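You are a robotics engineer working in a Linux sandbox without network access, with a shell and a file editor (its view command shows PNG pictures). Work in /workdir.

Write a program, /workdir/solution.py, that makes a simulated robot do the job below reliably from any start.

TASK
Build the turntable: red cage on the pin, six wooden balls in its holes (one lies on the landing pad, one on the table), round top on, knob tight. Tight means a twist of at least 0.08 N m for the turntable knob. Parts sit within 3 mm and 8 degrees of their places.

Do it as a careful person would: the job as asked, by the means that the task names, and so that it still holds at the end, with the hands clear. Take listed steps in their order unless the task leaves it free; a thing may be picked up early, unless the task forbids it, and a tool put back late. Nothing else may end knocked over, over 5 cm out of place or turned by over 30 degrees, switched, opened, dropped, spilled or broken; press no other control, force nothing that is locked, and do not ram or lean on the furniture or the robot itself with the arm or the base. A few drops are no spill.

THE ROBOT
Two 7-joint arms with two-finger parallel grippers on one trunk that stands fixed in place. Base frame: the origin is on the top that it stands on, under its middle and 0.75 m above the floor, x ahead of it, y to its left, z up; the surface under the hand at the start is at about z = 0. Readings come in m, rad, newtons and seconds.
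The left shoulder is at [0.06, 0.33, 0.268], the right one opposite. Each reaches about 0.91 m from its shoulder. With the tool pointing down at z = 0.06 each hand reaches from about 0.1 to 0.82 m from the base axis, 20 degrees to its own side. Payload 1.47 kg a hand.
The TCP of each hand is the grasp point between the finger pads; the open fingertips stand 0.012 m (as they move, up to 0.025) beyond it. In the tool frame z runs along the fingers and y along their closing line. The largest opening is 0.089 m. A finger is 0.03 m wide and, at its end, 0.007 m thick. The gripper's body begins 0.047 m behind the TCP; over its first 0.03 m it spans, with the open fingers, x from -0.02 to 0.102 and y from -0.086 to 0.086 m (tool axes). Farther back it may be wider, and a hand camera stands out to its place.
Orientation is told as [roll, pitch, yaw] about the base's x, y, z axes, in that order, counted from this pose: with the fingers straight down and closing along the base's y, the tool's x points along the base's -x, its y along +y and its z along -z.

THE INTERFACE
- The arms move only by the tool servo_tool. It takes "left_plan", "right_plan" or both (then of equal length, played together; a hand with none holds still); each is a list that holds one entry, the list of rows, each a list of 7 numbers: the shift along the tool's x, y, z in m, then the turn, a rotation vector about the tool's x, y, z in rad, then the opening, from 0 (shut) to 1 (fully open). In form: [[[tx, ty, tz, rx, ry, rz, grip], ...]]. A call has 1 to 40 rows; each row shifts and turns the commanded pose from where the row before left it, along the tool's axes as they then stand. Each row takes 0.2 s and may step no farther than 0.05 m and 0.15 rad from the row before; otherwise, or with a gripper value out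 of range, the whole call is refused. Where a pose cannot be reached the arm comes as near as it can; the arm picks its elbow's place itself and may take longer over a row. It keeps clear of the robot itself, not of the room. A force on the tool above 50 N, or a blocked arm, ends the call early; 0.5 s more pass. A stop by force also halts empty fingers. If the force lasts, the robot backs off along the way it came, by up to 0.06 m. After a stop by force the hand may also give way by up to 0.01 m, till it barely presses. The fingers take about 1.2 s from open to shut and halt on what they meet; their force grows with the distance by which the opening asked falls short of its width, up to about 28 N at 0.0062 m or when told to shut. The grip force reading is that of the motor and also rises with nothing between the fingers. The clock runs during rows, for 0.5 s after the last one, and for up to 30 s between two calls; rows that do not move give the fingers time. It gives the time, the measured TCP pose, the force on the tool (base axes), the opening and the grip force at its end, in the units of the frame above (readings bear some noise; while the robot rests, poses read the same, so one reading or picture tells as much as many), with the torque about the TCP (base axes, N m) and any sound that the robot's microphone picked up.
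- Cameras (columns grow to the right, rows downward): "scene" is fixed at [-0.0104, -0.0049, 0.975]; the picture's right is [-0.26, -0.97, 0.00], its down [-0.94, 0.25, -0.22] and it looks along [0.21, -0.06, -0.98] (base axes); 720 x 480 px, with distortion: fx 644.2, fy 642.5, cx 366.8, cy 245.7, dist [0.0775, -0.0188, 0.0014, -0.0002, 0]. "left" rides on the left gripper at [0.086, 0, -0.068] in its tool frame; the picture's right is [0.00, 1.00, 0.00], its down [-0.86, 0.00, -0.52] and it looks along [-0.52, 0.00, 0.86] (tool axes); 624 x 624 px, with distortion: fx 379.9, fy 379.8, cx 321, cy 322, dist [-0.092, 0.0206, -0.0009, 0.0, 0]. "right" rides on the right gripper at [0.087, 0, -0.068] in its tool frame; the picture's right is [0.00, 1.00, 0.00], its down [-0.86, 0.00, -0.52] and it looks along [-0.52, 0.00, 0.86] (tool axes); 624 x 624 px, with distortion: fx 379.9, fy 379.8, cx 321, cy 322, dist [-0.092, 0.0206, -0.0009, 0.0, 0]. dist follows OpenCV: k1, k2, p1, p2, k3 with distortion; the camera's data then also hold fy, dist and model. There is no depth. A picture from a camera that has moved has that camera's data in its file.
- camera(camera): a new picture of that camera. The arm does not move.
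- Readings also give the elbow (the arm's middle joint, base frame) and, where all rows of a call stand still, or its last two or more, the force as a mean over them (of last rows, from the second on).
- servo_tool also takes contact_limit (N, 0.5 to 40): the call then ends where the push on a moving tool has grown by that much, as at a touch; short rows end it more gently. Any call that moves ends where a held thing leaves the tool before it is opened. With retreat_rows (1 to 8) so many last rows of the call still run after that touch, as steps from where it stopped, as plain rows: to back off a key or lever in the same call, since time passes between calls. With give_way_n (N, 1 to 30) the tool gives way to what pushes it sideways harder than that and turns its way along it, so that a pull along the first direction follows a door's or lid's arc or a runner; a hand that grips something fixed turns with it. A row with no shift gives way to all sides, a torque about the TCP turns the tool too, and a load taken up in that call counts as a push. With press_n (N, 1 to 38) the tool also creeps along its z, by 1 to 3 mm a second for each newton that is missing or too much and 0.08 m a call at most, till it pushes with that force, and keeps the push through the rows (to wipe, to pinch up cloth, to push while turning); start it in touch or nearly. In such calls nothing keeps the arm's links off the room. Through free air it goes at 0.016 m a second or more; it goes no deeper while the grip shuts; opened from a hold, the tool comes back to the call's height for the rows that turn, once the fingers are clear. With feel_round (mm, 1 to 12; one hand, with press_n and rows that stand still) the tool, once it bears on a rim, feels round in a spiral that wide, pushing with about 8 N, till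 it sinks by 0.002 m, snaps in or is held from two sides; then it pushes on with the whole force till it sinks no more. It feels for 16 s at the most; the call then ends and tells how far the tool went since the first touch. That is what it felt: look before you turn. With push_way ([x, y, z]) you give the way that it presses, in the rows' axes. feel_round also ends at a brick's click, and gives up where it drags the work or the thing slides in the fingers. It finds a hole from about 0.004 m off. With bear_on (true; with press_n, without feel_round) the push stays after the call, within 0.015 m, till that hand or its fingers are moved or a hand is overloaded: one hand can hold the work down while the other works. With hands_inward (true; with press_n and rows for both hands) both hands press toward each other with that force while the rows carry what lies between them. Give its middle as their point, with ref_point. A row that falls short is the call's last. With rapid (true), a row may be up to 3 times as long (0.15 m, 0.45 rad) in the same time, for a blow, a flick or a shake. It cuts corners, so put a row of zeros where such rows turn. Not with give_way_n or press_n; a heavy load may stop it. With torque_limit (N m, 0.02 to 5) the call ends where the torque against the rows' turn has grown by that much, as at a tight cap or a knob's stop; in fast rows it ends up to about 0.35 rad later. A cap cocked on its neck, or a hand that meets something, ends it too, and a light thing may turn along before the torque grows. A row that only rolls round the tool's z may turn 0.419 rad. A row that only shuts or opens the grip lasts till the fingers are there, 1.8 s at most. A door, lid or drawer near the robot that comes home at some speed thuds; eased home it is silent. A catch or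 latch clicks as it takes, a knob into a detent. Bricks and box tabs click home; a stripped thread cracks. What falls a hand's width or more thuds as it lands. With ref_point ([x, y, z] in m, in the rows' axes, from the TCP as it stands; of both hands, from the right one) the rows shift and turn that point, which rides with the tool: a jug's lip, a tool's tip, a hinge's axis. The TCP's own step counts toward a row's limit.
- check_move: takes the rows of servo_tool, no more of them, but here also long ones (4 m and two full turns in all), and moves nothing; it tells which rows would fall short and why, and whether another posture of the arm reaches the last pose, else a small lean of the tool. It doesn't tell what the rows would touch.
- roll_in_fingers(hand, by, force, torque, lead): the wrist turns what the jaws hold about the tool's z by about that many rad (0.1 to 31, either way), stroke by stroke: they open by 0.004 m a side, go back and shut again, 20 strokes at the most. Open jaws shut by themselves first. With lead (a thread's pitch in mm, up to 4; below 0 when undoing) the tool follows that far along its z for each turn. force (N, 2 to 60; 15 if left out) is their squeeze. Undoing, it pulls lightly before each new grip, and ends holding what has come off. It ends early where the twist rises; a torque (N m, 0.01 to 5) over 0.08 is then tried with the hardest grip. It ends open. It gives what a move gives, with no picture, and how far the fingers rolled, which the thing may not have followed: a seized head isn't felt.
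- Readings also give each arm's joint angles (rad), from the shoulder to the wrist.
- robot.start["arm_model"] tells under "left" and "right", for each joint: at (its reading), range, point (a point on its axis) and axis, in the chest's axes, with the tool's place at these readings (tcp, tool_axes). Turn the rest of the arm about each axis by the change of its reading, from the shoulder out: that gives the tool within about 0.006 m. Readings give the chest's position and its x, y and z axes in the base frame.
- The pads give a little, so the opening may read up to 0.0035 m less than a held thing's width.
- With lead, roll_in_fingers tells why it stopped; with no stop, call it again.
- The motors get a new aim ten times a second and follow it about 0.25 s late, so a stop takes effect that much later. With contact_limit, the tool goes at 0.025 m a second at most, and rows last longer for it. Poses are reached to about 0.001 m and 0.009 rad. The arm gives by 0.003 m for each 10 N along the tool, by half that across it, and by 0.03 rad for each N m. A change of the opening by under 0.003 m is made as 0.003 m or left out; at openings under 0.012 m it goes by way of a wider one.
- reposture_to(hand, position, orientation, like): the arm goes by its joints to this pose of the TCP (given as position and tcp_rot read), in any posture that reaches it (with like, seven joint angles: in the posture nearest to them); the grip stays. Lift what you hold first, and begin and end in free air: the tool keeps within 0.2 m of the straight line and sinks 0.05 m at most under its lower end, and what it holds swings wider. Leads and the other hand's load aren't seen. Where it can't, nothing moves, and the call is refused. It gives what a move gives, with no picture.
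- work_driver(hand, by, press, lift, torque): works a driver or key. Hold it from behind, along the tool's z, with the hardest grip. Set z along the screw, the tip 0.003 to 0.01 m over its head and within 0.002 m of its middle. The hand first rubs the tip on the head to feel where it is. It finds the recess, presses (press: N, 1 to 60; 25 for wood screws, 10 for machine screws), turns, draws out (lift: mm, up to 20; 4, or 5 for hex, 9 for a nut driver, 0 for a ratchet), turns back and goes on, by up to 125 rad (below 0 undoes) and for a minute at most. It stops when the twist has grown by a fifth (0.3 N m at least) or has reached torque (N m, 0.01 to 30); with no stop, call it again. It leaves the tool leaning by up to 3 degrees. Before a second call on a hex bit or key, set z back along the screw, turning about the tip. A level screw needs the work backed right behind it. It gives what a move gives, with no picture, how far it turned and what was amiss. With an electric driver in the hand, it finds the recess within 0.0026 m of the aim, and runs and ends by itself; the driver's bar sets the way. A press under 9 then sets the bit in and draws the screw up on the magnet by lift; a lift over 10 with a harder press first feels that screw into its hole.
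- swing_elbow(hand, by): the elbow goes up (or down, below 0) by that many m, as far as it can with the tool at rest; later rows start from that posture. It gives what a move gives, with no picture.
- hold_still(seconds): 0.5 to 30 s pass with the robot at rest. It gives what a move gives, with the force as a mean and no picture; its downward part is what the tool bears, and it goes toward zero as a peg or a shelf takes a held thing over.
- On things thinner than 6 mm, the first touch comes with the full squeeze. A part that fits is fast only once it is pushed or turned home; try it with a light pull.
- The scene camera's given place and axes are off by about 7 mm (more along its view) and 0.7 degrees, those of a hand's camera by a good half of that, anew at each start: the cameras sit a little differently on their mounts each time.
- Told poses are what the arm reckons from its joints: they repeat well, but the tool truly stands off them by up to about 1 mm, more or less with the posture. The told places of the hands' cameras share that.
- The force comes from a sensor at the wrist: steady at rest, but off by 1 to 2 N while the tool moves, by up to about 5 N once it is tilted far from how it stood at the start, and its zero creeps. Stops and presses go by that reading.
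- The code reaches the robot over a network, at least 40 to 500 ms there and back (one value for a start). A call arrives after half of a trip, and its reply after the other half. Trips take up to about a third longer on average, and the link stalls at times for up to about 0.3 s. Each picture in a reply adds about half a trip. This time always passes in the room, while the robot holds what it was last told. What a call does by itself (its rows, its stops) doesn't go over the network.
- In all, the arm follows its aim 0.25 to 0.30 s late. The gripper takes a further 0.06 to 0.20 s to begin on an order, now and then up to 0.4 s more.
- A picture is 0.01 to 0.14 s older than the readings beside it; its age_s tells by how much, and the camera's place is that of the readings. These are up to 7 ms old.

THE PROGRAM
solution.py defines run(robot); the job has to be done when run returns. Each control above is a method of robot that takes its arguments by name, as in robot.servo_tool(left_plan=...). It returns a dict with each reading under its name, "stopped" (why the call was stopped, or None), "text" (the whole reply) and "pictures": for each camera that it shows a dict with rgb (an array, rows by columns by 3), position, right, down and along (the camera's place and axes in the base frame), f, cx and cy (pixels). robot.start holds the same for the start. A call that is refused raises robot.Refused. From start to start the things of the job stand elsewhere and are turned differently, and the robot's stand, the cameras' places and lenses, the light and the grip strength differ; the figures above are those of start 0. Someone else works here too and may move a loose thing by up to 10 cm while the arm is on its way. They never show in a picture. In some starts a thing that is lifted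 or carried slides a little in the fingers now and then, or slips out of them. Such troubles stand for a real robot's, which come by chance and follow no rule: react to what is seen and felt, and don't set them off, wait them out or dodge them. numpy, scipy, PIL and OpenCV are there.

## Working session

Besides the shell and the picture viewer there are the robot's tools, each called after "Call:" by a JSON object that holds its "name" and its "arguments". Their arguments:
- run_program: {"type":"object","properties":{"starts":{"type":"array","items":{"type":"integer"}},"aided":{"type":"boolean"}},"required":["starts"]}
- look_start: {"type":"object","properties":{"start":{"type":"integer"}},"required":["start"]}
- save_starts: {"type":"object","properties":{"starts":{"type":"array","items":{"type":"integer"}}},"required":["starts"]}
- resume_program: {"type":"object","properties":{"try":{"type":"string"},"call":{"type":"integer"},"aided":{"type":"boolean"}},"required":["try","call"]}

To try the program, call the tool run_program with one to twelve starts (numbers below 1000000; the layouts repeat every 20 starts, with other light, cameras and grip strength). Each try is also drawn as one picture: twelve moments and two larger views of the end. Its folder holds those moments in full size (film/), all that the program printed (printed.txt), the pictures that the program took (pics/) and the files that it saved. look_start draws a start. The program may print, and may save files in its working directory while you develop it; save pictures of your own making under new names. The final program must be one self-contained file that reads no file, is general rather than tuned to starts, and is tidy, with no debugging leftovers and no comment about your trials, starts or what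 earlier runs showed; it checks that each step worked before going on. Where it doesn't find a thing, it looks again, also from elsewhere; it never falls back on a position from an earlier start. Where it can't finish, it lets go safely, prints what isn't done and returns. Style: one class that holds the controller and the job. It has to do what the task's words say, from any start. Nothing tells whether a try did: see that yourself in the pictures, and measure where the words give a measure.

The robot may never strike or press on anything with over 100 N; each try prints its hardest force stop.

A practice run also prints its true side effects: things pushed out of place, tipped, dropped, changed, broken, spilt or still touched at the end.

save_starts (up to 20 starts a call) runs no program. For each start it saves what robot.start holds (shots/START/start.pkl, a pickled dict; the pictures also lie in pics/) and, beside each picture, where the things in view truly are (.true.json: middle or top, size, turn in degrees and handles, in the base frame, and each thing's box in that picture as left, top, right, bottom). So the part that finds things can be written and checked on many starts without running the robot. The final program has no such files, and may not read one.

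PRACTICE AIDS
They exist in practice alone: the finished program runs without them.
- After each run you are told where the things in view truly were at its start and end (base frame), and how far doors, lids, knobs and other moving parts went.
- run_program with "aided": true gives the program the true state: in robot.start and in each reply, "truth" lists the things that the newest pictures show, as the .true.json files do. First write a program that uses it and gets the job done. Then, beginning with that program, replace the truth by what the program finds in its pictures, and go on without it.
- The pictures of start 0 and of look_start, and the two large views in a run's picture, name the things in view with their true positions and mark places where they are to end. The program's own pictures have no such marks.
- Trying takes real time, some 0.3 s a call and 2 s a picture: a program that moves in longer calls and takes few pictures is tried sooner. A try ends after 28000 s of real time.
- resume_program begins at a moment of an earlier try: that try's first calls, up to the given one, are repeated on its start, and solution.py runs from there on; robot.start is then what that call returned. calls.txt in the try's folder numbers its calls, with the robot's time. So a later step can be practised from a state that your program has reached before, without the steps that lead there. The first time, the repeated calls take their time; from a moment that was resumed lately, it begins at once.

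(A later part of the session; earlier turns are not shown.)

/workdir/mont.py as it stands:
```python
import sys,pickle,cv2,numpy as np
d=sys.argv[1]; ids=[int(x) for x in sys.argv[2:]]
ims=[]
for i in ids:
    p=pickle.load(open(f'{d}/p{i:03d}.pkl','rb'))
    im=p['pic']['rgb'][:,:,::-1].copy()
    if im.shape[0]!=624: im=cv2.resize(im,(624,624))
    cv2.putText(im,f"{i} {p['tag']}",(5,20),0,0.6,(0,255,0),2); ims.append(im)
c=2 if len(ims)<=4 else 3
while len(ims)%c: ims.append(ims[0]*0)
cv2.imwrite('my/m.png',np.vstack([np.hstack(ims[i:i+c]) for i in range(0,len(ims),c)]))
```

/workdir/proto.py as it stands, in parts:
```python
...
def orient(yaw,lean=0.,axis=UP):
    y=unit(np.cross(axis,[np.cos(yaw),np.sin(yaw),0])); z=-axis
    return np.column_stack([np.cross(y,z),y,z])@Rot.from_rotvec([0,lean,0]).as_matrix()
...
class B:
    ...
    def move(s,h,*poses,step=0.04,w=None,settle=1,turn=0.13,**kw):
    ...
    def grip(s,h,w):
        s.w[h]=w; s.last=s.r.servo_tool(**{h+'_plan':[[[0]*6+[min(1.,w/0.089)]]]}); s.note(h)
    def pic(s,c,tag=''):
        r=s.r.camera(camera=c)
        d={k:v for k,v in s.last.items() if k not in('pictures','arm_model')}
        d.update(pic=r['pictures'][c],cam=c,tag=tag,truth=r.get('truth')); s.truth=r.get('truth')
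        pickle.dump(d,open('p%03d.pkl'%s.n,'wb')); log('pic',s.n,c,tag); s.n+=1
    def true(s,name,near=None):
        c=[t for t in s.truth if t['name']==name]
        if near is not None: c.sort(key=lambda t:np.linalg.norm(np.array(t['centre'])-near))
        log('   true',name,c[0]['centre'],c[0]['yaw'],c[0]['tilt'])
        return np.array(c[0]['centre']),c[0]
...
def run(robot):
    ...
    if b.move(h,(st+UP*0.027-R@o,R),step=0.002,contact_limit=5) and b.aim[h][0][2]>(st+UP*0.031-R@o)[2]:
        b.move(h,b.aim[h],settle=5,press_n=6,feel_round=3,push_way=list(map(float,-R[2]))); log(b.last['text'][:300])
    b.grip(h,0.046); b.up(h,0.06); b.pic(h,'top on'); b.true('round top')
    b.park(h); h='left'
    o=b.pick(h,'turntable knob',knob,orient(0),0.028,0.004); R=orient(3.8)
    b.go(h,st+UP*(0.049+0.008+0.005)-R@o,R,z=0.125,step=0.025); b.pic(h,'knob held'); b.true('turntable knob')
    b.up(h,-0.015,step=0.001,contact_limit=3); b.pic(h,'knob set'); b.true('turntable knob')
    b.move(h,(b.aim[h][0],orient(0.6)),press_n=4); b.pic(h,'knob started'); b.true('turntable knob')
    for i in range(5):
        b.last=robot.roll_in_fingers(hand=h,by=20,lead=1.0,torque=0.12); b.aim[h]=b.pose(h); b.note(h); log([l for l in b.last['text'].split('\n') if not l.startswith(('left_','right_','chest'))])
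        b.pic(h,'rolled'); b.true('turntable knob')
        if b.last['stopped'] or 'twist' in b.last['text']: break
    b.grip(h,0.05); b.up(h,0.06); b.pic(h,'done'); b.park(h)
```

```bash
cd /workdir; L=runs/005_start3/log.txt; sed -n '/cage far/,/ball in/p' $L | cut -c1-260; echo ...; grep -A2 'ball in' $L | grep true; sed -n '/^lean/,$p' $L | cut -c1-420
```

```text
pic 10 left ball cage far
   true ball cage [0.31, 0.098, 0.013] -78.0 0
t=47.5 l [0.31, 0.0988, 0.0747] e [ 0.   0.8 -0.2] [0.003, 0.001, -0.003] F [0.2, 0.2, 0.1] T [-0.04, 0.02, 0.0] w 0.04 0.0  
pic 11 left ball cage near
   true ball cage [0.31, 0.098, 0.013] -78.0 0
t=51.1 l [0.3102, 0.0981, 0.04] e [0.2 0.1 0.1] [0.003, 0.001, -0.003] F [0.4, 0.5, -0.3] T [-0.07, 0.05, 0.0] w 0.04 0.0  
t=52.8 l [0.3103, 0.098, 0.0402] e [0.3 0.  0.3] [0.003, 0.0, -0.003] F [0.2, -0.2, 0.0] T [-0.01, 0.02, 0.0] w 0.0276 27.9  
pic 12 left ball cage gripped
t=57.5 l [0.3097, -0.1393, 0.1274] e [-0.3  0.7 -0.5] [-0.007, 0.0, -0.003] F [-0.1, 0.3, -0.5] T [-0.05, -0.02, 0.0] w 0.0276 28.3  
pic 13 left cage held
   true ball cage [0.31, -0.139, 0.1] -78.0 1
t=64.8 l [0.3104, -0.1403, 0.0739] e [ 0.4 -0.3  1. ] [-0.007, 0.0, -0.003] F [-0.6, 1.2, 3.0] T [0.02, 0.0, 0.0] w 0.0276 27.5  
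t=66.4 l [0.3094, -0.14, 0.0719] e [-0.6 -0.  -1. ] [0.0, -0.005, -0.003] F [0.1, 0.0, -0.2] T [0.01, 0.01, 0.0] w 0.0364 0.0  
t=67.9 l [0.3101, -0.1401, 0.1324] e [ 0.1 -0.1 -0.5] [-0.005, 0.0, -0.002] F [0.1, 0.3, -0.1] T [-0.04, 0.0, 0.0] w 0.0364 0.1  
pic 14 left cage on
   true ball cage [0.31, -0.14, 0.047] -78.0 0
t=70.8 l [0.2614, 0.0077, 0.1326] e [-0.6 -0.3 -1.4] [-0.003, 0.002, -0.004] F [0.1, 0.0, -0.1] T [0.0, 0.01, 0.01] w 0.0324 0.2  
pic 15 left wooden ball far
   true wooden ball [0.262, 0.008, 0.014] -90.0 101
t=72.9 l [0.2623, 0.0087, 0.0679] e [ 0.3  0.7 -1.1] [-0.003, 0.002, -0.002] F [0.2, 0.1, 0.0] T [-0.02, 0.02, 0.01] w 0.0324 0.0  
pic 16 left wooden ball near
   true wooden ball [0.262, 0.008, 0.014] -90.0 101
t=76.4 l [0.2617, 0.0083, 0.0328] e [-0.3  0.3 -1.2] [-0.003, 0.002, -0.002] F [0.1, 0.2, 0.1] T [-0.03, 0.0, 0.01] w 0.0324 0.0  
t=78.2 l [0.2618, 0.0081, 0.0331] e [-0.2  0.1 -0.9] [-0.005, 0.002, -0.002] F [-0.3, -0.5, 0.1] T [-0.03, -0.04, 0.01] w 0.0188 28.0  
pic 17 left wooden ball gripped
t=83.9 l [0.3175, -0.1748, 0.0928] e [ 0.2 -0.6 -1.7] [0.002, -0.002, 1.778] F [0.1, 0.4, -0.1] T [-0.07, 0.01, 0.01] w 0.0188 28.1  
pic 18 left ball held
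   true wooden ball [0.318, -0.175, 0.074] 12.0 101
t=86.6 l [0.3172, -0.174, 0.0735] e [-0.1  0.2 -1. ] [0.002, -0.002, 1.778] F [-0.1, -0.1, -0.2] T [0.01, -0.02, 0.01] w 0.0188 27.6  
t=87.9 l [0.317, -0.1738, 0.0732] e [-0.3  0.4 -1.3] [0.002, -0.002, 1.778] F [-0.3, 0.2, -0.2] T [-0.02, -0.06, 0.01] w 0.024 0.1  
t=89.4 l [0.3172, -0.1739, 0.1334] e [-0.1  0.3 -1.1] [0.0, 0.0, 1.778] F [0.0, 0.1, -0.2] T [-0.02, 0.0, 0.01] w 0.024 0.0  
pic 19 left ball in
...
   true wooden ball [0.318, -0.174, 0.048] 12.0 101
   true ball cage [0.31, -0.14, 0.047] -78.0 0
   true wooden ball [0.344, -0.151, 0.048] -108.0 81
   true ball cage [0.31, -0.14, 0.047] -78.0 0
   true wooden ball [0.336, -0.117, 0.048] 133.0 115
   true ball cage [0.31, -0.14, 0.047] -78.0 0
   true wooden ball [0.303, -0.106, 0.048] -168.0 164
   true ball cage [0.31, -0.14, 0.047] -78.0 0
   true wooden ball [0.276, -0.129, 0.048] -113.0 71
   true ball cage [0.31, -0.14, 0.047] -78.0 0
   true wooden ball [0.284, -0.163, 0.048] 106.0 98
   true ball cage [0.31, -0.14, 0.047] -78.0 0
lean 0.0
t=211.8 r [0.291, -0.2964, 0.1415] e [ 0.   0.6 -0.8] [0.0, 0.004, -0.558] F [0.2, -0.2, -0.3] T [0.02, 0.04, -0.02] w 0.05 0.0  
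pic 45 right round top far
   true round top [0.291, -0.297, 0.019] -77.0 0
t=213.9 r [0.2909, -0.2965, 0.077] e [-0.1  0.5 -0.3] [0.0, 0.005, -0.561] F [0.1, -0.2, -0.2] T [0.02, 0.03, -0.03] w 0.05 0.1  
pic 46 right round top near
   true round top [0.291, -0.297, 0.019] -77.0 0
t=217.4 r [0.2914, -0.2966, 0.0415] e [ 0.4  0.4 -0.8] [0.0, 0.003, -0.561] F [0.2, -0.3, -0.1] T [0.05, 0.03, -0.02] w 0.05 0.1  
t=219.1 r [0.2915, -0.2965, 0.0416] e [ 0.5  0.5 -0.7] [0.0, 0.003, -0.561] F [0.1, 0.0, 0.4] T [0.03, 0.04, -0.02] w 0.036 28.1  
pic 47 right round top gripped
[1.089, -0.836, -1.257, 2.979, -1.124, 0.897, -1.693]
t=221.2 r [0.2908, -0.2969, 0.0915] e [-0.2  0.1 -0.8] [0.0, 0.003, -0.561] F [0.2, -0.2, -0.7] T [0.04, 0.03, -0.02] w 0.036 27.6  
pic 48 right top lifted
   true round top [0.29, -0.297, 0.069] -77.0 0
t=224.9 r [0.3101, -0.1396, 0.1232] e [ 0.1  0.4 -1.1] [0.002, -0.004, 0.147] F [0.2, -0.2, -0.7] T [0.02, 0.02, -0.02] w 0.036 27.7  
pic 49 right top held
   true round top [0.31, -0.14, 0.101] -36.0 0
t=230.2 r [0.3104, -0.1394, 0.0882] e [ 0.4  0.6 -0.1] [0.002, -0.002, 0.147] F [0.2, 0.0, 1.9] T [-0.01, 0.07, -0.02] w 0.036 27.9  
t=231.7 r [0.31, -0.1395, 0.0874] e [ 0.   0.5 -0.9] [0.002, -0.002, 0.147] F [0.2, -0.1, -0.1] T [0.03, 0.03, -0.03] w 0.046 0.0  
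t=233.3 r [0.3101, -0.1395, 0.1481] e [ 0.1  0.5 -0.2] [0.002, -0.002, 0.147] F [0.1, -0.2, -0.2] T [0.03, 0.02, -0.03] w 0.046 0.1  
pic 50 right top on
   true round top [0.31, -0.139, 0.066] -36.0 0
t=238.4 r [0.2693, -0.5504, 0.3289] e [-0.7 -0.4 -1.1] [0.002, -0.002, -1.308] F [0.1, -0.1, -0.2] T [0.02, 0.03, -0.02] w 0.046 0.1  
t=241.9 l [0.3598, -0.0134, 0.1322] e [-0.2  0.6 -0.6] [-0.001, 0.002, 0.003] F [-0.1, 0.3, -0.1] T [-0.04, -0.01, 0.01] w 0.042 0.1  
pic 51 left turntable knob far
   true turntable knob [0.36, -0.014, 0.012] -90.0 0
t=244.0 l [0.3598, -0.013, 0.0672] e [-0.2  1.  -0.6] [-0.001, 0.002, 0.003] F [-0.1, 0.1, 0.0] T [-0.01, -0.02, 0.01] w 0.042 0.1  
pic 52 left turntable knob near
   true turntable knob [0.36, -0.014, 0.012] -90.0 0
t=247.5 l [0.3606, -0.0133, 0.0327] e [ 0.6  0.7 -0.1] [-0.001, 0.002, 0.003] F [0.1, 0.1, 0.0] T [-0.01, 0.01, 0.01] w 0.042 0.0  
t=249.2 l [0.3605, -0.0134, 0.0329] e [0.5 0.6 0.1] [-0.001, 0.002, 0.003] F [0.2, 0.1, 0.3] T [-0.03, 0.02, 0.01] w 0.028 27.6  
pic 53 left turntable knob gripped
t=257.9 l [0.3103, -0.1392, 0.1204] e [ 0.3  0.8 -0.4] [0.0, -0.002, -2.482] F [-0.2, 0.2, 0.0] T [-0.03, -0.04, 0.02] w 0.028 28.2  
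pic 54 left knob held
   true turntable knob [0.312, -0.139, 0.1] 128.0 0
t=262.0 l [0.3096, -0.1391, 0.1111] e [-0.4  0.9  0. ] [0.002, -0.002, -2.483] F [-0.7, 0.2, 0.4] T [-0.09, -0.01, 0.01] w 0.028 27.4 STOP stopped in row 13 (left hand): the force on the tool changed by as much as was asked; the commanded pose now lies on the row's line, as far along as the tool got {'stopped in row 13 (left hand)': "the force on the tool changed by as much as was asked; the commanded pose now lies o
pic 55 left knob set
   true turntable knob [0.311, -0.138, 0.09] 128.0 1
t=268.8 l [0.3106, -0.1391, 0.1101] e [0. 0. 0.] [0.004, 0.002, 0.601] F [-0.7, 0.7, 2.9] T [0.02, 0.02, 0.03] w 0.028 27.8  
pic 56 left knob started
   true turntable knob [0.31, -0.139, 0.089] -56.0 0
t=331.3 l [0.3088, -0.1397, 0.1085] e [0. 0. 0.] [0.012, -0.009, -0.803] F [0.0, 0.5, 0.2] T [-0.07, 0.0, 0.02] w 0.042 0.1  {'fingers rolled': 17.104, 'strokes': 6}
['time: 331.3', 'fingers rolled: 17.104', 'strokes: 6']
pic 57 left rolled
   true turntable knob [0.31, -0.139, 0.087] 44.0 0
t=393.2 l [0.3077, -0.14, 0.1078] e [0. 0. 0.] [0.004, -0.009, -1.335] F [0.1, 0.5, 0.0] T [-0.06, 0.01, 0.02] w 0.042 0.1  {'fingers rolled': 16.232, 'strokes': 6}
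['time: 393.2', 'fingers rolled: 16.232', 'strokes: 6']
pic 58 left rolled
   true turntable knob [0.31, -0.139, 0.084] -167.0 0
t=417.1 l [0.3088, -0.1393, 0.108] e [0. 0. 0.] [0.002, 0.012, 1.781] F [0.1, 0.3, 0.0] T [-0.03, 0.0, 0.02] w 0.0416 0.1 STOP the twist at the wrist rose to the torque asked for {'fingers rolled': 0.716, 'strokes': 2}
['time: 417.1', 'fingers rolled: 0.716', 'strokes: 2', 'stopped: the twist at the wrist rose to the torque asked for']
pic 59 left rolled
   true turntable knob [0.31, -0.139, 0.084] 131.0 0
t=419.2 l [0.3088, -0.1393, 0.1079] e [ 0.   0.  -0.1] [0.002, 0.012, 1.781] F [0.3, 0.4, 0.3] T [-0.05, 0.03, 0.03] w 0.0496 0.1  
t=420.8 l [0.3085, -0.1396, 0.1682] e [-0.3 -0.3  0.2] [0.002, 0.012, 1.781] F [0.0, 0.1, -0.2] T [0.0, -0.02, 0.02] w 0.0496 0.1  
pic 60 left done
t=426.1 l [0.2986, 0.2196, 0.3001] e [-1.4 -0.4  0.1] [0.0, -0.004, 0.077] F [0.4, 0.2, 0.0] T [-0.02, 0.05, 0.03] w 0.0496 0.0  
```

```bash
cd /workdir && python3 mont.py runs/005_start3 13 38 44 49 54 60 && python3 -c "
import cv2
cv2.imwrite('my/m.png',cv2.resize(cv2.imread('my/m.png'),None,fx=0.8,fy=0.8,interpolation=cv2.INTER_AREA))"; tail -22 runs/005_start3/calls.txt | cut -c1-150
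```

```text
131 242.3 s camera
132 244.0 s servo_tool
133 244.4 s camera
134 247.5 s servo_tool
135 249.2 s servo_tool
136 249.6 s camera
137 257.9 s servo_tool
138 258.4 s camera
139 262.0 s servo_tool
140 262.4 s camera
141 268.8 s servo_tool
142 269.2 s camera
143 331.3 s roll_in_fingers
144 331.7 s camera
145 393.2 s roll_in_fingers
146 393.6 s camera
147 417.1 s roll_in_fingers
148 417.5 s camera
149 419.2 s servo_tool
150 420.8 s servo_tool
151 421.2 s camera
152 426.1 s servo_tool
```

View /workdir/my/m.png

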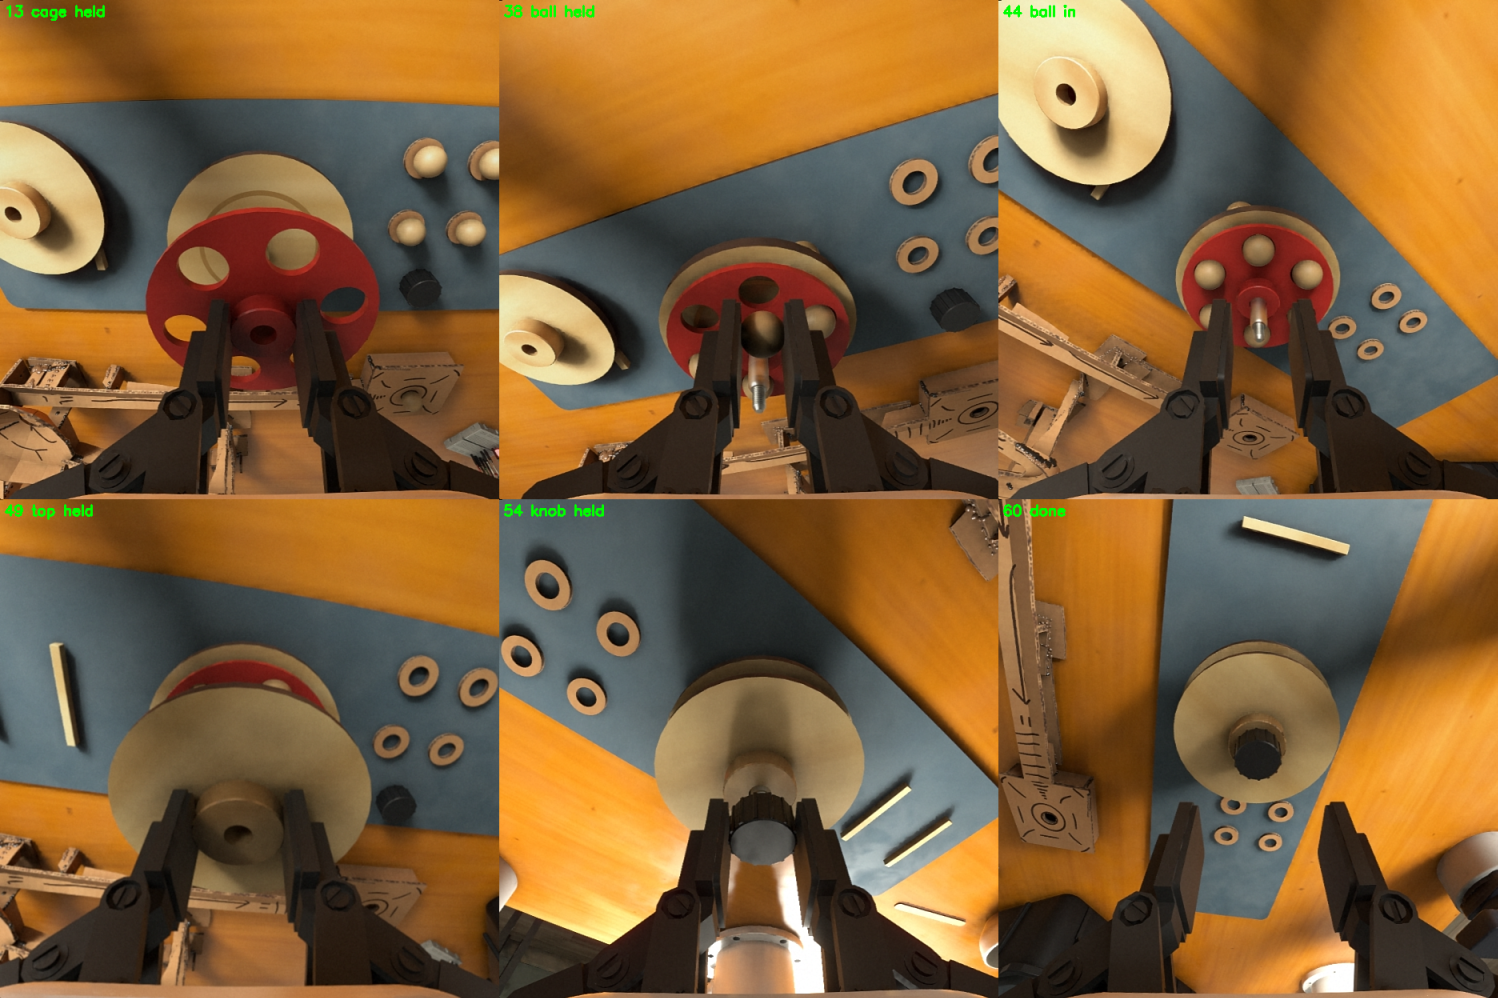

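```bash
cd /workdir && sed '/^def run/,$d' proto.py > plib.py && cp plib.py solution.py && cat >> solution.py <<'EOF'
def run(robot):
    b=B(robot); h='left'
    b.move(h,(np.array([0.31,-0.1395,0.1045]),orient(2.5)),w=0.042); b.grip(h,0)
    y=2.5
    for i in range(30):
        y-=0.03; b.move(h,(b.aim[h][0],orient(y)),settle=3)
        if i%5==4: b.pic(h,'t'); b.true('turntable knob')
    b.grip(h,0.04); b.grip(h,0)
    for i in range(10):
        y+=0.03; b.move(h,(b.aim[h][0],orient(y)),settle=3)
        if i%5==4: b.pic(h,'t'); b.true('turntable knob')
EOF
```

```text
(no output)
```

Call:
{"name": "resume_program", "arguments": {"try": "runs/005_start3", "call": 147, "aided": true}}

```text
start 3: the program ran to its end; ended at 500 s after 52 calls; force stops 0; side effects: tt knob is still touched; picture: runs/006_start3/film.png
truly, at the start (base frame, m): ball cage middle [0.31, 0.098, 0.013], turned -78.0 degrees; wooden ball middle [0.262, 0.008, 0.014], turned -90.0 degrees; wooden ball middle [0.262, -0.036, 0.014], turned -90.0 degrees; wooden ball middle [0.31, 0.008, 0.014], turned 90.0 degrees; wooden ball middle [0.31, -0.036, 0.014], turned 90.0 degrees; wooden ball middle [0.487, 0.01, 0.028], turned -89.0 degrees; wooden ball middle [0.348, 0.242, 0.01], turned 100.0 degrees; round top middle [0.291, -0.297, 0.019], turned -77.0 degrees; turntable knob middle [0.36, -0.014, 0.012], turned -90.0 degrees; right arrow key middle [0.446, 0.252, 0.104], slid to -0.0 (shut 0.0, open 0.002); down arrow key middle [0.435, 0.269, 0.104], slid to -0.0 (shut 0.0, open 0.002); up arrow key middle [0.423, 0.286, 0.104], slid to -0.0 (shut 0.0, open 0.002); turntable stand middle [0.31, -0.14, 0.045], turned -90.0 degrees; left arrow key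 middle [0.411, 0.303, 0.104], slid to -0.0 (shut 0.0, open 0.002); right shift key middle [0.458, 0.275, 0.104], slid to -0.0 (shut 0.0, open 0.002); slash key middle [0.44, 0.301, 0.104], slid to -0.0 (shut 0.0, open 0.002)
truly, at the end (base frame, m): ball cage middle [0.31, -0.138, 0.047], turned -77.0 degrees; round top middle [0.31, -0.138, 0.066], turned -32.0 degrees; turntable knob middle [0.31, -0.139, 0.084], turned 143.0 degrees; turntable stand middle [0.31, -0.139, 0.045], turned -90.0 degrees; ball board middle [0.31, -0.099, 0.007], turned -90.0 degrees; cardboard ball run middle [0.57, -0.216, 0.105], turned -90.0 degrees; yellow ball middle [0.282, -0.555, 0.019], turned -90.0 degrees; green ball middle [0.289, -0.537, 0.019], turned 90.0 degrees; red ball middle [0.3, -0.563, 0.019], turned 90.0 degrees; blue ball middle [0.308, -0.545, 0.019], turned 90.0 degrees; ball dish middle [0.295, -0.55, 0.018], turned -90.0 degrees; craft stick middle [0.245, -0.45, 0.001], turned -78.0 degrees; marker pen middle [0.39, -0.655, 0.009], turned -15.0 degrees; right arrow key middle [0.446, 0.252, 0.104], slid to -0.0 (shut 0.0, open 0.002); down arrow key middle [0.435, 0.269, 0.104], slid to -0.0 (shut 0.0, open 0.002); right shift key middle [0.458, 0.275, 0.104], slid to -0.0 (shut 0.0, open 0.002)
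truly, parts that move: right arrow key slides from 0 (shut) to 2 (open) mm: -0 at the start, -0 to -0 on the way, -0 at the end; down arrow key slides from 0 (shut) to 2 (open) mm: -0 at the start, -0 to -0 on the way, -0 at the end; up arrow key slides from 0 (shut) to 2 (open) mm: -0 at the start, -0 to -0 on the way, -0 at the end; left arrow key slides from 0 (shut) to 2 (open) mm: -0 at the start, -0 to -0 on the way, -0 at the end; right shift key slides from 0 (shut) to 2 (open) mm: -0 at the start, -0 to -0 on the way, -0 at the end; slash key slides from 0 (shut) to 2 (open) mm: -0 at the start, -0 to -0 on the way, -0 at the end; space key slides from 0 (shut) to 2 (open) mm: -0 at the start, -0 to -0 on the way, -0 at the end; full stop key slides from 0 (shut) to 2 (open) mm: -0 at the start, -0 to -0 on the way, -0 at the end
```

```bash
cd /workdir; cat runs/006*/log.txt | sed 's/l \[[^]]*\] e \[[^]]*\]//' | cut -c1-140
```

```text
t=419.5  [0.002, 0.002, 2.504] F [-0.1, 0.5, 0.0] T [-0.06, -0.02, 0.02] w 0.0416 0.1  
t=421.2  [0.002, 0.002, 2.503] F [-0.2, 0.3, 0.1] T [-0.07, -0.02, 0.02] w 0.0276 28.1  
t=422.9  [0.0, 0.001, 2.48] F [-0.1, 0.7, 0.0] T [-0.02, -0.03, 0.13] w 0.0276 27.8  
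t=424.6  [0.0, 0.002, 2.447] F [0.2, 0.3, -0.1] T [-0.05, 0.0, 0.16] w 0.0276 28.2  
t=426.3  [0.0, 0.002, 2.424] F [0.3, -0.1, 0.1] T [-0.07, 0.03, 0.35] w 0.0276 28.1  
t=428.0  [0.0, 0.003, 2.4] F [0.0, -0.2, 0.3] T [-0.08, 0.0, 0.38] w 0.0276 28.2  
t=429.7  [0.0, 0.004, 2.367] F [-0.5, 0.3, 0.2] T [-0.01, 0.04, 0.42] w 0.0276 27.8  
pic 0 left t
   true turntable knob [0.31, -0.139, 0.084] 127.0 0
t=432.0  [0.0, 0.003, 2.342] F [0.5, -0.9, -0.1] T [-0.04, 0.06, 0.45] w 0.0276 27.9  
t=433.8  [0.0, 0.003, 2.307] F [-0.5, 0.6, 0.4] T [-0.02, 0.07, 0.39] w 0.0276 28.4  
t=435.5  [0.0, 0.004, 2.273] F [0.0, 1.3, 0.3] T [-0.02, 0.02, 0.37] w 0.028 27.9  
t=438.0  [0.0, 0.002, 2.246] F [-0.2, 0.9, 0.0] T [-0.08, 0.04, 0.35] w 0.028 28.2  
t=439.7  [0.0, 0.002, 2.216] F [0.0, 0.3, 0.2] T [-0.1, 0.0, 0.33] w 0.028 27.6  
pic 1 left t
   true turntable knob [0.31, -0.139, 0.084] 126.0 0
t=442.0  [0.002, 0.003, 2.187] F [-0.1, -0.1, 0.1] T [-0.03, -0.01, 0.32] w 0.028 28.7  
t=443.7  [0.002, 0.004, 2.157] F [-0.1, 0.1, -0.1] T [-0.06, 0.01, 0.29] w 0.028 27.5  
t=445.4  [0.003, 0.004, 2.122] F [0.1, -0.1, 0.1] T [-0.01, 0.03, 0.25] w 0.028 28.1  
t=447.1  [0.0, 0.002, 2.091] F [-0.2, 0.2, 0.2] T [-0.05, -0.03, 0.19] w 0.0276 28.1  
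t=448.8  [0.0, 0.002, 2.059] F [0.0, 0.3, 0.2] T [-0.06, -0.01, 0.21] w 0.0276 27.6  
pic 2 left t
   true turntable knob [0.31, -0.138, 0.084] 126.0 0
t=451.2  [0.0, 0.002, 2.032] F [-0.1, 0.3, -0.2] T [-0.08, 0.01, 0.25] w 0.0276 27.6  
t=452.9  [0.0, 0.002, 2.004] F [0.0, 0.3, -0.2] T [-0.08, 0.02, 0.28] w 0.0272 27.9  
t=454.6  [0.002, 0.002, 1.979] F [0.2, -0.1, 0.0] T [-0.04, 0.06, 0.32] w 0.0276 27.9  
t=457.1  [0.002, 0.002, 1.95] F [0.4, -0.1, 0.2] T [-0.04, 0.07, 0.37] w 0.0276 27.5  
t=458.8  [0.002, 0.003, 1.919] F [-0.5, -0.2, 0.0] T [-0.02, -0.03, 0.46] w 0.0276 27.9  
pic 3 left t
   true turntable knob [0.31, -0.138, 0.084] 126.0 0
t=461.2  [-0.001, 0.0, 1.885] F [0.2, 0.2, 0.2] T [-0.03, 0.03, 0.34] w 0.028 27.5  
t=462.9  [-0.002, 0.002, 1.857] F [-0.2, 0.0, 0.1] T [-0.03, 0.01, 0.37] w 0.028 27.3  
t=464.6  [-0.002, 0.002, 1.82] F [0.1, -0.1, 0.3] T [-0.04, 0.08, 0.33] w 0.028 27.7  
t=466.3  [0.0, 0.002, 1.794] F [-0.1, -0.1, -0.1] T [-0.04, 0.05, 0.32] w 0.028 28.1  
t=468.1  [0.002, 0.004, 1.766] F [-1.6, -0.7, 0.1] T [-0.14, 0.13, 0.27] w 0.028 28.1  
pic 4 left t
   true turntable knob [0.31, -0.138, 0.084] 126.0 0
t=470.4  [0.002, 0.0, 1.731] F [-0.7, -0.2, 0.2] T [-0.07, 0.03, 0.26] w 0.028 27.3  
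t=472.1  [0.002, 0.002, 1.702] F [0.0, -0.2, -0.1] T [-0.01, 0.06, 0.19] w 0.0276 27.8  
t=473.8  [0.002, 0.002, 1.674] F [-0.2, 0.0, 0.0] T [-0.05, 0.02, 0.25] w 0.0276 28.4  
t=475.5  [0.002, 0.002, 1.648] F [-0.2, 0.1, -0.2] T [-0.05, 0.03, 0.31] w 0.0276 28.1  
t=477.2  [0.002, 0.002, 1.616] F [-0.2, 0.1, 0.0] T [-0.05, 0.04, 0.36] w 0.0276 27.9  
pic 5 left t
   true turntable knob [0.31, -0.138, 0.084] 126.0 0
t=479.3  [0.002, 0.002, 1.608] F [0.4, 0.3, 0.4] T [-0.03, 0.06, 0.02] w 0.0396 0.1  
t=481.1  [0.002, 0.002, 1.608] F [0.0, 0.2, 0.3] T [-0.02, 0.09, 0.03] w 0.0276 27.9  
t=482.8  [0.002, 0.001, 1.632] F [0.3, -0.1, 0.0] T [-0.08, 0.08, -0.04] w 0.0276 27.5  
t=484.5  [0.002, 0.002, 1.658] F [0.4, 0.1, 0.3] T [-0.03, 0.06, -0.11] w 0.0276 28.3  
t=486.3  [0.002, 0.002, 1.691] F [0.5, 0.3, 0.2] T [-0.04, 0.08, -0.09] w 0.0276 27.6  
t=488.0  [0.002, 0.002, 1.719] F [0.1, 0.1, 0.2] T [-0.01, 0.03, -0.11] w 0.0276 27.6  
t=489.7  [0.002, 0.002, 1.751] F [0.1, 0.7, 0.0] T [-0.09, 0.02, -0.09] w 0.0276 27.6  
pic 6 left t
   true turntable knob [0.31, -0.138, 0.084] 135.0 0
t=492.0  [0.001, 0.001, 1.782] F [0.4, 0.5, 0.0] T [-0.05, 0.04, -0.1] w 0.0276 27.8  
t=493.7  [0.002, 0.002, 1.808] F [0.6, 0.4, -0.1] T [-0.03, 0.05, -0.1] w 0.0276 28.0  
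t=495.4  [0.002, 0.001, 1.839] F [0.2, 0.1, 0.2] T [0.02, -0.01, -0.08] w 0.0276 27.3  
t=497.1  [0.002, 0.002, 1.867] F [0.2, 0.4, 0.3] T [-0.02, 0.0, -0.06] w 0.0276 27.8  
t=498.8  [0.002, 0.001, 1.904] F [0.1, 0.4, 0.0] T [-0.04, 0.0, -0.05] w 0.0276 27.6  
pic 7 left t
   true turntable knob [0.31, -0.139, 0.084] 143.0 0
```

```bash
cd /workdir && python3 - <<'EOF'
s=open('proto.py').read()
a=s.index("    for i in range(5):\n        b.last=robot.roll"); e=s.index("    b.grip(h,0.05); b.up")
s=s[:a]+s[e:]
open('solution.py','w').write(s)
EOF
```

```text
(no output)
```

Call:
{"name": "run_program", "arguments": {"starts": [4,14,15,8,23], "aided": true}}

```text
start 4: the program ran to its end; ended at 244 s after 146 calls; force stops 0; side effects: none; picture: runs/007_start4/film.png
truly, at the start (base frame, m): ball cage middle [0.31, 0.098, 0.013], turned -78.0 degrees; wooden ball middle [0.262, 0.008, 0.014], turned -90.0 degrees; wooden ball middle [0.262, -0.036, 0.014], turned -90.0 degrees; wooden ball middle [0.31, 0.008, 0.014], turned 90.0 degrees; wooden ball middle [0.31, -0.036, 0.014], turned 90.0 degrees; wooden ball middle [0.494, 0.013, 0.028], turned -91.0 degrees; wooden ball middle [0.348, 0.231, 0.01], turned 99.0 degrees; round top middle [0.294, -0.31, 0.019], turned -56.0 degrees; turntable knob middle [0.36, -0.014, 0.012], turned -90.0 degrees; right arrow key middle [0.446, 0.252, 0.104], slid to -0.0 (shut 0.0, open 0.002); right shift key middle [0.458, 0.275, 0.104], slid to -0.0 (shut 0.0, open 0.002); down arrow key middle [0.434, 0.269, 0.104], slid to -0.0 (shut 0.0, open 0.002); enter key middle [0.479, 0.285, 0.104], slid to -0.0 (shut 0.0, open 0.002); up arrow key middle [0.423, 0.286, 0.104], slid to -0.0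 (shut 0.0, open 0.002); slash key middle [0.44, 0.301, 0.104], slid to -0.0 (shut 0.0, open 0.002); apostrophe key middle [0.463, 0.307, 0.104], slid to -0.0 (shut 0.0, open 0.002)
truly, at the end (base frame, m): round top middle [0.31, -0.139, 0.066], turned -12.0 degrees; turntable knob middle [0.31, -0.14, 0.089], turned -56.0 degrees; space key middle [0.375, 0.355, 0.104], slid to -0.0 (shut 0.0, open 0.002); V key middle [0.382, 0.383, 0.104], slid to -0.0 (shut 0.0, open 0.002); alt key middle [0.339, 0.406, 0.104], slid to -0.0 (shut 0.0, open 0.002); C key middle [0.373, 0.397, 0.104], slid to -0.0 (shut 0.0, open 0.002); carrying handle middle [0.377, 0.292, 0.043], turned to 0.0 degrees (shut 0.0, open 90.0); X key middle [0.363, 0.41, 0.104], slid to -0.0 (shut 0.0, open 0.002); fn key middle [0.327, 0.423, 0.104], slid to -0.0 (shut 0.0, open 0.002); Z key middle [0.354, 0.424, 0.104], slid to -0.0 (shut 0.0, open 0.002); ctrl key middle [0.315, 0.44, 0.104], slid to -0.0 (shut 0.0, open 0.002); left shift key middle [0.338, 0.446, 0.104], slid to -0.0 (shut 0.0, open 0.002); yellow ball middle [0.282, -0.555, 0.019], turned -90.0 degrees; green ball middle [0.29, -0.537, 0.019], turned 90.0 degrees; red ball middle [0.3, -0.563, 0.019], turned 90.0 degrees; blue ball middle [0.308, -0.545, 0.019], turned 90.0 degrees
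truly, parts that move: right arrow key slides from 0 (shut) to 2 (open) mm: -0 at the start, -0 to -0 on the way, -0 at the end; right shift key slides from 0 (shut) to 2 (open) mm: -0 at the start, -0 to -0 on the way, -0 at the end; down arrow key slides from 0 (shut) to 2 (open) mm: -0 at the start, -0 to -0 on the way, -0 at the end; enter key slides from 0 (shut) to 2 (open) mm: -0 at the start, -0 to -0 on the way, -0 at the end; up arrow key slides from 0 (shut) to 2 (open) mm: -0 at the start, -0 to -0 on the way, -0 at the end; slash key slides from 0 (shut) to 2 (open) mm: -0 at the start, -0 to -0 on the way, -0 at the end; apostrophe key slides from 0 (shut) to 2 (open) mm: -0 at the start, -0 to -0 on the way, -0 at the end; left arrow key slides from 0 (shut) to 2 (open) mm: -0 at the start, -0 to -0 on the way, -0 at the end

start 14: the program ran to its end; ended at 236 s after 146 calls; force stops 0; side effects: none; picture: runs/007_start14/film.png
truly, at the start (base frame, m): ball cage middle [0.31, 0.098, 0.013], turned -78.0 degrees; wooden ball middle [0.262, 0.008, 0.014], turned -90.0 degrees; wooden ball middle [0.262, -0.036, 0.014], turned -90.0 degrees; wooden ball middle [0.31, 0.008, 0.014], turned 90.0 degrees; wooden ball middle [0.31, -0.036, 0.014], turned 90.0 degrees; wooden ball middle [0.467, 0.049, 0.028], turned -89.0 degrees; wooden ball middle [0.336, 0.245, 0.01], turned 72.0 degrees; round top middle [0.322, -0.311, 0.019], turned 61.0 degrees; turntable knob middle [0.36, -0.014, 0.012], turned -90.0 degrees; cardboard ball run middle [0.554, -0.176, 0.105], turned -89.0 degrees; right arrow key middle [0.446, 0.252, 0.104], slid to -0.0 (shut 0.0, open 0.002); down arrow key middle [0.435, 0.269, 0.104],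 slid to -0.0 (shut 0.0, open 0.002); up arrow key middle [0.423, 0.286, 0.104], slid to -0.0 (shut 0.0, open 0.002); left arrow key middle [0.411, 0.303, 0.104], slid to -0.0 (shut 0.0, open 0.002); turntable stand middle [0.31, -0.14, 0.045], turned -90.0 degrees; right shift key middle [0.458, 0.275, 0.104], slid to -0.0 (shut 0.0, open 0.002)
truly, at the end (base frame, m): round top middle [0.311, -0.14, 0.066], turned 105.0 degrees; turntable knob middle [0.311, -0.14, 0.089], turned -55.0 degrees; left arrow key middle [0.411, 0.303, 0.104], slid to -0.0 (shut 0.0, open 0.002); up arrow key middle [0.423, 0.286, 0.104], slid to -0.0 (shut 0.0, open 0.002); down arrow key middle [0.435, 0.269, 0.104], slid to -0.0 (shut 0.0, open 0.002); right arrow key middle [0.446, 0.252, 0.104], slid to -0.0 (shut 0.0, open 0.002); space key middle [0.375, 0.355, 0.104], slid to -0.0 (shut 0.0, open 0.002); full stop key middle [0.43, 0.315, 0.104], slid to -0.0 (shut 0.0, open 0.002); slash key middle [0.44, 0.301, 0.104], slid to -0.0 (shut 0.0, open 0.002); comma key middle [0.421, 0.328, 0.104], slid to -0.0 (shut 0.0, open 0.002); M key middle [0.411, 0.342, 0.104], slid to -0.0 (shut 0.0, open 0.002); right shift key middle [0.458, 0.275, 0.104], slid to -0.0 (shut 0.0, open 0.002); N key middle [0.402, 0.356, 0.104], slid to -0.0 (shut 0.0, open 0.002); B key middle [0.392, 0.369, 0.104], slid to -0.0 (shut 0.0, open 0.002); V key middle [0.383, 0.383, 0.104], slid to -0.0 (shut 0.0, open 0.002); semicolon key middle [0.454, 0.321, 0.104], slid to -0.0 (shut 0.0, open 0.002)
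truly, parts that move: right arrow key slides from 0 (shut) to 2 (open) mm: -0 at the start, -0 to -0 on the way, -0 at the end; down arrow key slides from 0 (shut) to 2 (open) mm: -0 at the start, -0 to -0 on the way, -0 at the end; up arrow key slides from 0 (shut) to 2 (open) mm: -0 at the start, -0 to -0 on the way, -0 at the end; left arrow key slides from 0 (shut) to 2 (open) mm: -0 at the start, -0 to -0 on the way, -0 at the end; right shift key slides from 0 (shut) to 2 (open) mm: -0 at the start, -0 to -0 on the way, -0 at the end; space key slides from 0 (shut) to 2 (open) mm: -0 at the start, -0 to -0 on the way, -0 at the end; full stop key slides from 0 (shut) to 2 (open) mm: -0 at the start, -0 to -0 on the way, -0 at the end; slash key slides from 0 (shut) to 2 (open) mm: -0 at the start, -0 to -0 on the way, -0 at the end

start 15: the program ran to its end; ended at 228 s after 146 calls; force stops 0; side effects: none; picture: runs/007_start15/film.png
truly, at the start (base frame, m): ball cage middle [0.31, 0.048, 0.013], turned -78.0 degrees; wooden ball middle [0.262, -0.042, 0.014], turned -90.0 degrees; wooden ball middle [0.262, -0.086, 0.014], turned -90.0 degrees; wooden ball middle [0.31, -0.042, 0.014], turned 90.0 degrees; wooden ball middle [0.31, -0.086, 0.014], turned 90.0 degrees; wooden ball middle [0.477, -0.082, 0.028], turned -84.0 degrees; wooden ball middle [0.302, 0.154, 0.01], turned 123.0 degrees; round top middle [0.333, -0.36, 0.019], turned 89.0 degrees; turntable knob middle [0.36, -0.064, 0.012], turned -90.0 degrees; right arrow key middle [0.446, 0.202, 0.104], slid to -0.0 (shut 0.0, open 0.002); down arrow key middle [0.434, 0.219, 0.104], slid to -0.0 (shut 0.0, open 0.002); right shift key middle [0.458, 0.225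, 0.104], slid to -0.0 (shut 0.0, open 0.002); up arrow key middle [0.423, 0.236, 0.104], slid to -0.0 (shut 0.0, open 0.002); enter key middle [0.479, 0.235, 0.104], slid to -0.0 (shut 0.0, open 0.002); slash key middle [0.44, 0.251, 0.104], slid to -0.0 (shut 0.0, open 0.002); backslash key middle [0.501, 0.243, 0.104], slid to -0.0 (shut 0.0, open 0.002)
truly, at the end (base frame, m): round top middle [0.31, -0.191, 0.066], turned 141.0 degrees; turntable knob middle [0.31, -0.19, 0.089], turned -46.0 degrees; space key middle [0.375, 0.305, 0.104], slid to -0.0 (shut 0.0, open 0.002); left arrow key middle [0.411, 0.253, 0.104], slid to -0.0 (shut 0.0, open 0.002); up arrow key middle [0.423, 0.236, 0.104], slid to -0.0 (shut 0.0, open 0.002); comma key middle [0.421, 0.278, 0.104], slid to -0.0 (shut 0.0, open 0.002); down arrow key middle [0.434, 0.219, 0.104], slid to -0.0 (shut 0.0, open 0.002); full stop key middle [0.43, 0.265, 0.104], slid to -0.0 (shut 0.0, open 0.002); alt key middle [0.339, 0.356, 0.104], slid to -0.0 (shut 0.0, open 0.002); slash key middle [0.44, 0.251, 0.104], slid to -0.0 (shut 0.0, open 0.002); right arrow key middle [0.446, 0.202, 0.104], slid to -0.0 (shut 0.0, open 0.002); K key middle [0.435, 0.298, 0.104], slid to -0.0 (shut 0.0, open 0.002); L key middle [0.444, 0.284, 0.104], slid to -0.0 (shut 0.0, open 0.002); right shift key middle [0.458, 0.225, 0.104], slid to -0.0 (shut 0.0, open 0.002); semicolon key middle [0.454, 0.271, 0.104], slid to -0.0 (shut 0.0, open 0.002); apostrophe key middle [0.463, 0.257, 0.104], slid to -0.0 (shut 0.0, open 0.002)
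truly, parts that move: right arrow key slides from 0 (shut) to 2 (open) mm: -0 at the start, -0 to -0 on the way, -0 at the end; down arrow key slides from 0 (shut) to 2 (open) mm: -0 at the start, -0 to -0 on the way, -0 at the end; right shift key slides from 0 (shut) to 2 (open) mm: -0 at the start, -0 to -0 on the way, -0 at the end; up arrow key slides from 0 (shut) to 2 (open) mm: -0 at the start, -0 to -0 on the way, -0 at the end; enter key slides from 0 (shut) to 2 (open) mm: -0 at the start, -0 to -0 on the way, -0 at the end; slash key slides from 0 (shut) to 2 (open) mm: -0 at the start, -0 to -0 on the way, -0 at the end; backslash key slides from 0 (shut) to 2 (open) mm: -0 at the start, -0 to -0 on the way, -0 at the end; space key slides from 0 (shut) to 2 (open) mm: -0 at the start, -0 to -0 on the way, -0 at the end

start 8: the program ran to its end; ended at 220 s after 146 calls; force stops 0; side effects: none; picture: runs/007_start8/film.png
truly, at the start (base frame, m): ball cage middle [0.26, 0.048, 0.013], turned -78.0 degrees; wooden ball middle [0.212, -0.042, 0.014], turned -90.0 degrees; wooden ball middle [0.212, -0.086, 0.014], turned -90.0 degrees; wooden ball middle [0.26, -0.042, 0.014], turned 90.0 degrees; wooden ball middle [0.26, -0.086, 0.014], turned 90.0 degrees; wooden ball middle [0.423, -0.009, 0.028], turned -89.0 degrees; wooden ball middle [0.271, 0.174, 0.01], turned 89.0 degrees; round top middle [0.229, -0.338, 0.019], turned 46.0 degrees; turntable knob middle [0.309, -0.087, 0.012], turned 73.0 degrees; black banana plug middle [0.543, 0.208, 0.114], turned -55.0 degrees; red banana plug middle [0.562, 0.221, 0.114], turned -55.0 degrees; right arrow key middle [0.396, 0.202, 0.104], slid to -0.0 (shut 0.0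, open 0.002); enter key middle [0.429, 0.235, 0.104], slid to -0.0 (shut 0.0, open 0.002); backslash key middle [0.451, 0.243, 0.104], slid to -0.0 (shut 0.0, open 0.002); right shift key middle [0.408, 0.225, 0.104], slid to -0.0 (shut 0.0, open 0.002); down arrow key middle [0.384, 0.219, 0.104], slid to -0.0 (shut 0.0, open 0.002)
truly, at the end (base frame, m): round top middle [0.259, -0.19, 0.066], turned 95.0 degrees; turntable knob middle [0.26, -0.19, 0.089], turned 109.0 degrees; up arrow key middle [0.373, 0.236, 0.104], slid to -0.0 (shut 0.0, open 0.002); down arrow key middle [0.384, 0.219, 0.104], slid to -0.0 (shut 0.0, open 0.002); space key middle [0.325, 0.305, 0.104], slid to -0.0 (shut 0.0, open 0.002); full stop key middle [0.38, 0.265, 0.104], slid to -0.0 (shut 0.0, open 0.002); slash key middle [0.39, 0.251, 0.104], slid to -0.0 (shut 0.0, open 0.002); right arrow key middle [0.396, 0.202, 0.104], slid to -0.0 (shut 0.0, open 0.002); right shift key middle [0.408, 0.225, 0.104], slid to -0.0 (shut 0.0, open 0.002); L key middle [0.394, 0.284, 0.104], slid to -0.0 (shut 0.0, open 0.002); semicolon key middle [0.404, 0.271, 0.104], slid to -0.0 (shut 0.0, open 0.002); apostrophe key middle [0.413, 0.257, 0.104], slid to -0.0 (shut 0.0, open 0.002); C key middle [0.323, 0.347, 0.104], slid to -0.0 (shut 0.0, open 0.002); enter key middle [0.429, 0.235, 0.104], slid to -0.0 (shut 0.0, open 0.002); alt key middle [0.289, 0.356, 0.104], slid to -0.0 (shut 0.0, open 0.002); O key middle [0.41, 0.301, 0.104], slid to -0.0 (shut 0.0, open 0.002)
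truly, parts that move: right arrow key slides from 0 (shut) to 2 (open) mm: -0 at the start, -0 to -0 on the way, -0 at the end; enter key slides from 0 (shut) to 2 (open) mm: -0 at the start, -0 to -0 on the way, -0 at the end; backslash key slides from 0 (shut) to 2 (open) mm: -0 at the start, -0 to -0 on the way, -0 at the end; right shift key slides from 0 (shut) to 2 (open) mm: -0 at the start, -0 to -0 on the way, -0 at the end; down arrow key slides from 0 (shut) to 2 (open) mm: -0 at the start, -0 to -0 on the way, -0 at the end; left arrow key slides from 0 (shut) to 2 (open) mm: -0 at the start, -0 to -0 on the way, -0 at the end; up arrow key slides from 0 (shut) to 2 (open) mm: -0 at the start, -0 to -0 on the way, -0 at the end; space key slides from 0 (shut) to 2 (open) mm: -0 at the start, -0 to -0 on the way, -0 at the end

start 23: the program ran to its end; ended at 218 s after 146 calls; force stops 0; side effects: none; picture: runs/007_start23/film.png
truly, at the start (base frame, m): ball cage middle [0.31, 0.098, 0.013], turned -78.0 degrees; wooden ball middle [0.262, 0.008, 0.014], turned -90.0 degrees; wooden ball middle [0.262, -0.036, 0.014], turned -90.0 degrees; wooden ball middle [0.31, 0.008, 0.014], turned 90.0 degrees; wooden ball middle [0.31, -0.036, 0.014], turned 90.0 degrees; wooden ball middle [0.487, 0.01, 0.028], turned -89.0 degrees; wooden ball middle [0.348, 0.242, 0.01], turned 100.0 degrees; round top middle [0.291, -0.297, 0.019], turned -77.0 degrees; turntable knob middle [0.36, -0.014, 0.012], turned -90.0 degrees; down arrow key middle [0.435, 0.269, 0.104], slid to -0.0 (shut 0.0, open 0.002); right arrow key middle [0.446, 0.252, 0.104], slid to -0.0 (shut 0.0, open 0.002); up arrow key middle [0.423, 0.286,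 0.104], slid to -0.0 (shut 0.0, open 0.002); left arrow key middle [0.411, 0.303, 0.104], slid to -0.0 (shut 0.0, open 0.002); turntable stand middle [0.31, -0.14, 0.045], turned -90.0 degrees; right shift key middle [0.458, 0.275, 0.104], slid to -0.0 (shut 0.0, open 0.002); slash key middle [0.44, 0.301, 0.104], slid to -0.0 (shut 0.0, open 0.002)
truly, at the end (base frame, m): round top middle [0.309, -0.14, 0.066], turned -35.0 degrees; turntable knob middle [0.31, -0.14, 0.089], turned -55.0 degrees; right arrow key middle [0.446, 0.252, 0.104], slid to -0.0 (shut 0.0, open 0.002); space key middle [0.375, 0.355, 0.104], slid to -0.0 (shut 0.0, open 0.002); right shift key middle [0.458, 0.275, 0.104], slid to -0.0 (shut 0.0, open 0.002); enter key middle [0.479, 0.285, 0.104], slid to -0.0 (shut 0.0, open 0.002); alt key middle [0.339, 0.406, 0.104], slid to -0.0 (shut 0.0, open 0.002); C key middle [0.373, 0.397, 0.104], slid to -0.0 (shut 0.0, open 0.002); carrying handle middle [0.377, 0.292, 0.043], turned to 0.0 degrees (shut 0.0, open 90.0); X key middle [0.363, 0.41, 0.104], slid to -0.0 (shut 0.0, open 0.002); fn key middle [0.327, 0.423, 0.104], slid to -0.0 (shut 0.0, open 0.002); F key middle [0.396, 0.403, 0.104], slid to -0.0 (shut 0.0, open 0.002); Z key middle [0.354, 0.424, 0.104], slid to -0.0 (shut 0.0, open 0.002); backslash key middle [0.501, 0.293, 0.104], slid to -0.0 (shut 0.0, open 0.002); D key middle [0.387, 0.416, 0.104], slid to -0.0 (shut 0.0, open 0.002); ctrl key middle [0.315, 0.44, 0.104], slid to -0.0 (shut 0.0, open 0.002)
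truly, parts that move: down arrow key slides from 0 (shut) to 2 (open) mm: -0 at the start, -0 to -0 on the way, -0 at the end; right arrow key slides from 0 (shut) to 2 (open) mm: -0 at the start, -0 to -0 on the way, -0 at the end; up arrow key slides from 0 (shut) to 2 (open) mm: -0 at the start, -0 to -0 on the way, -0 at the end; left arrow key slides from 0 (shut) to 2 (open) mm: -0 at the start, -0 to -0 on the way, -0 at the end; right shift key slides from 0 (shut) to 2 (open) mm: -0 at the start, -0 to -0 on the way, -0 at the end; slash key slides from 0 (shut) to 2 (open) mm: -0 at the start, -0 to -0 on the way, -0 at the end; space key slides from 0 (shut) to 2 (open) mm: -0 at the start, -0 to -0 on the way, -0 at the end; full stop key slides from 0 (shut) to 2 (open) mm: -0 at the start, -0 to -0 on the way, -0 at the end
```

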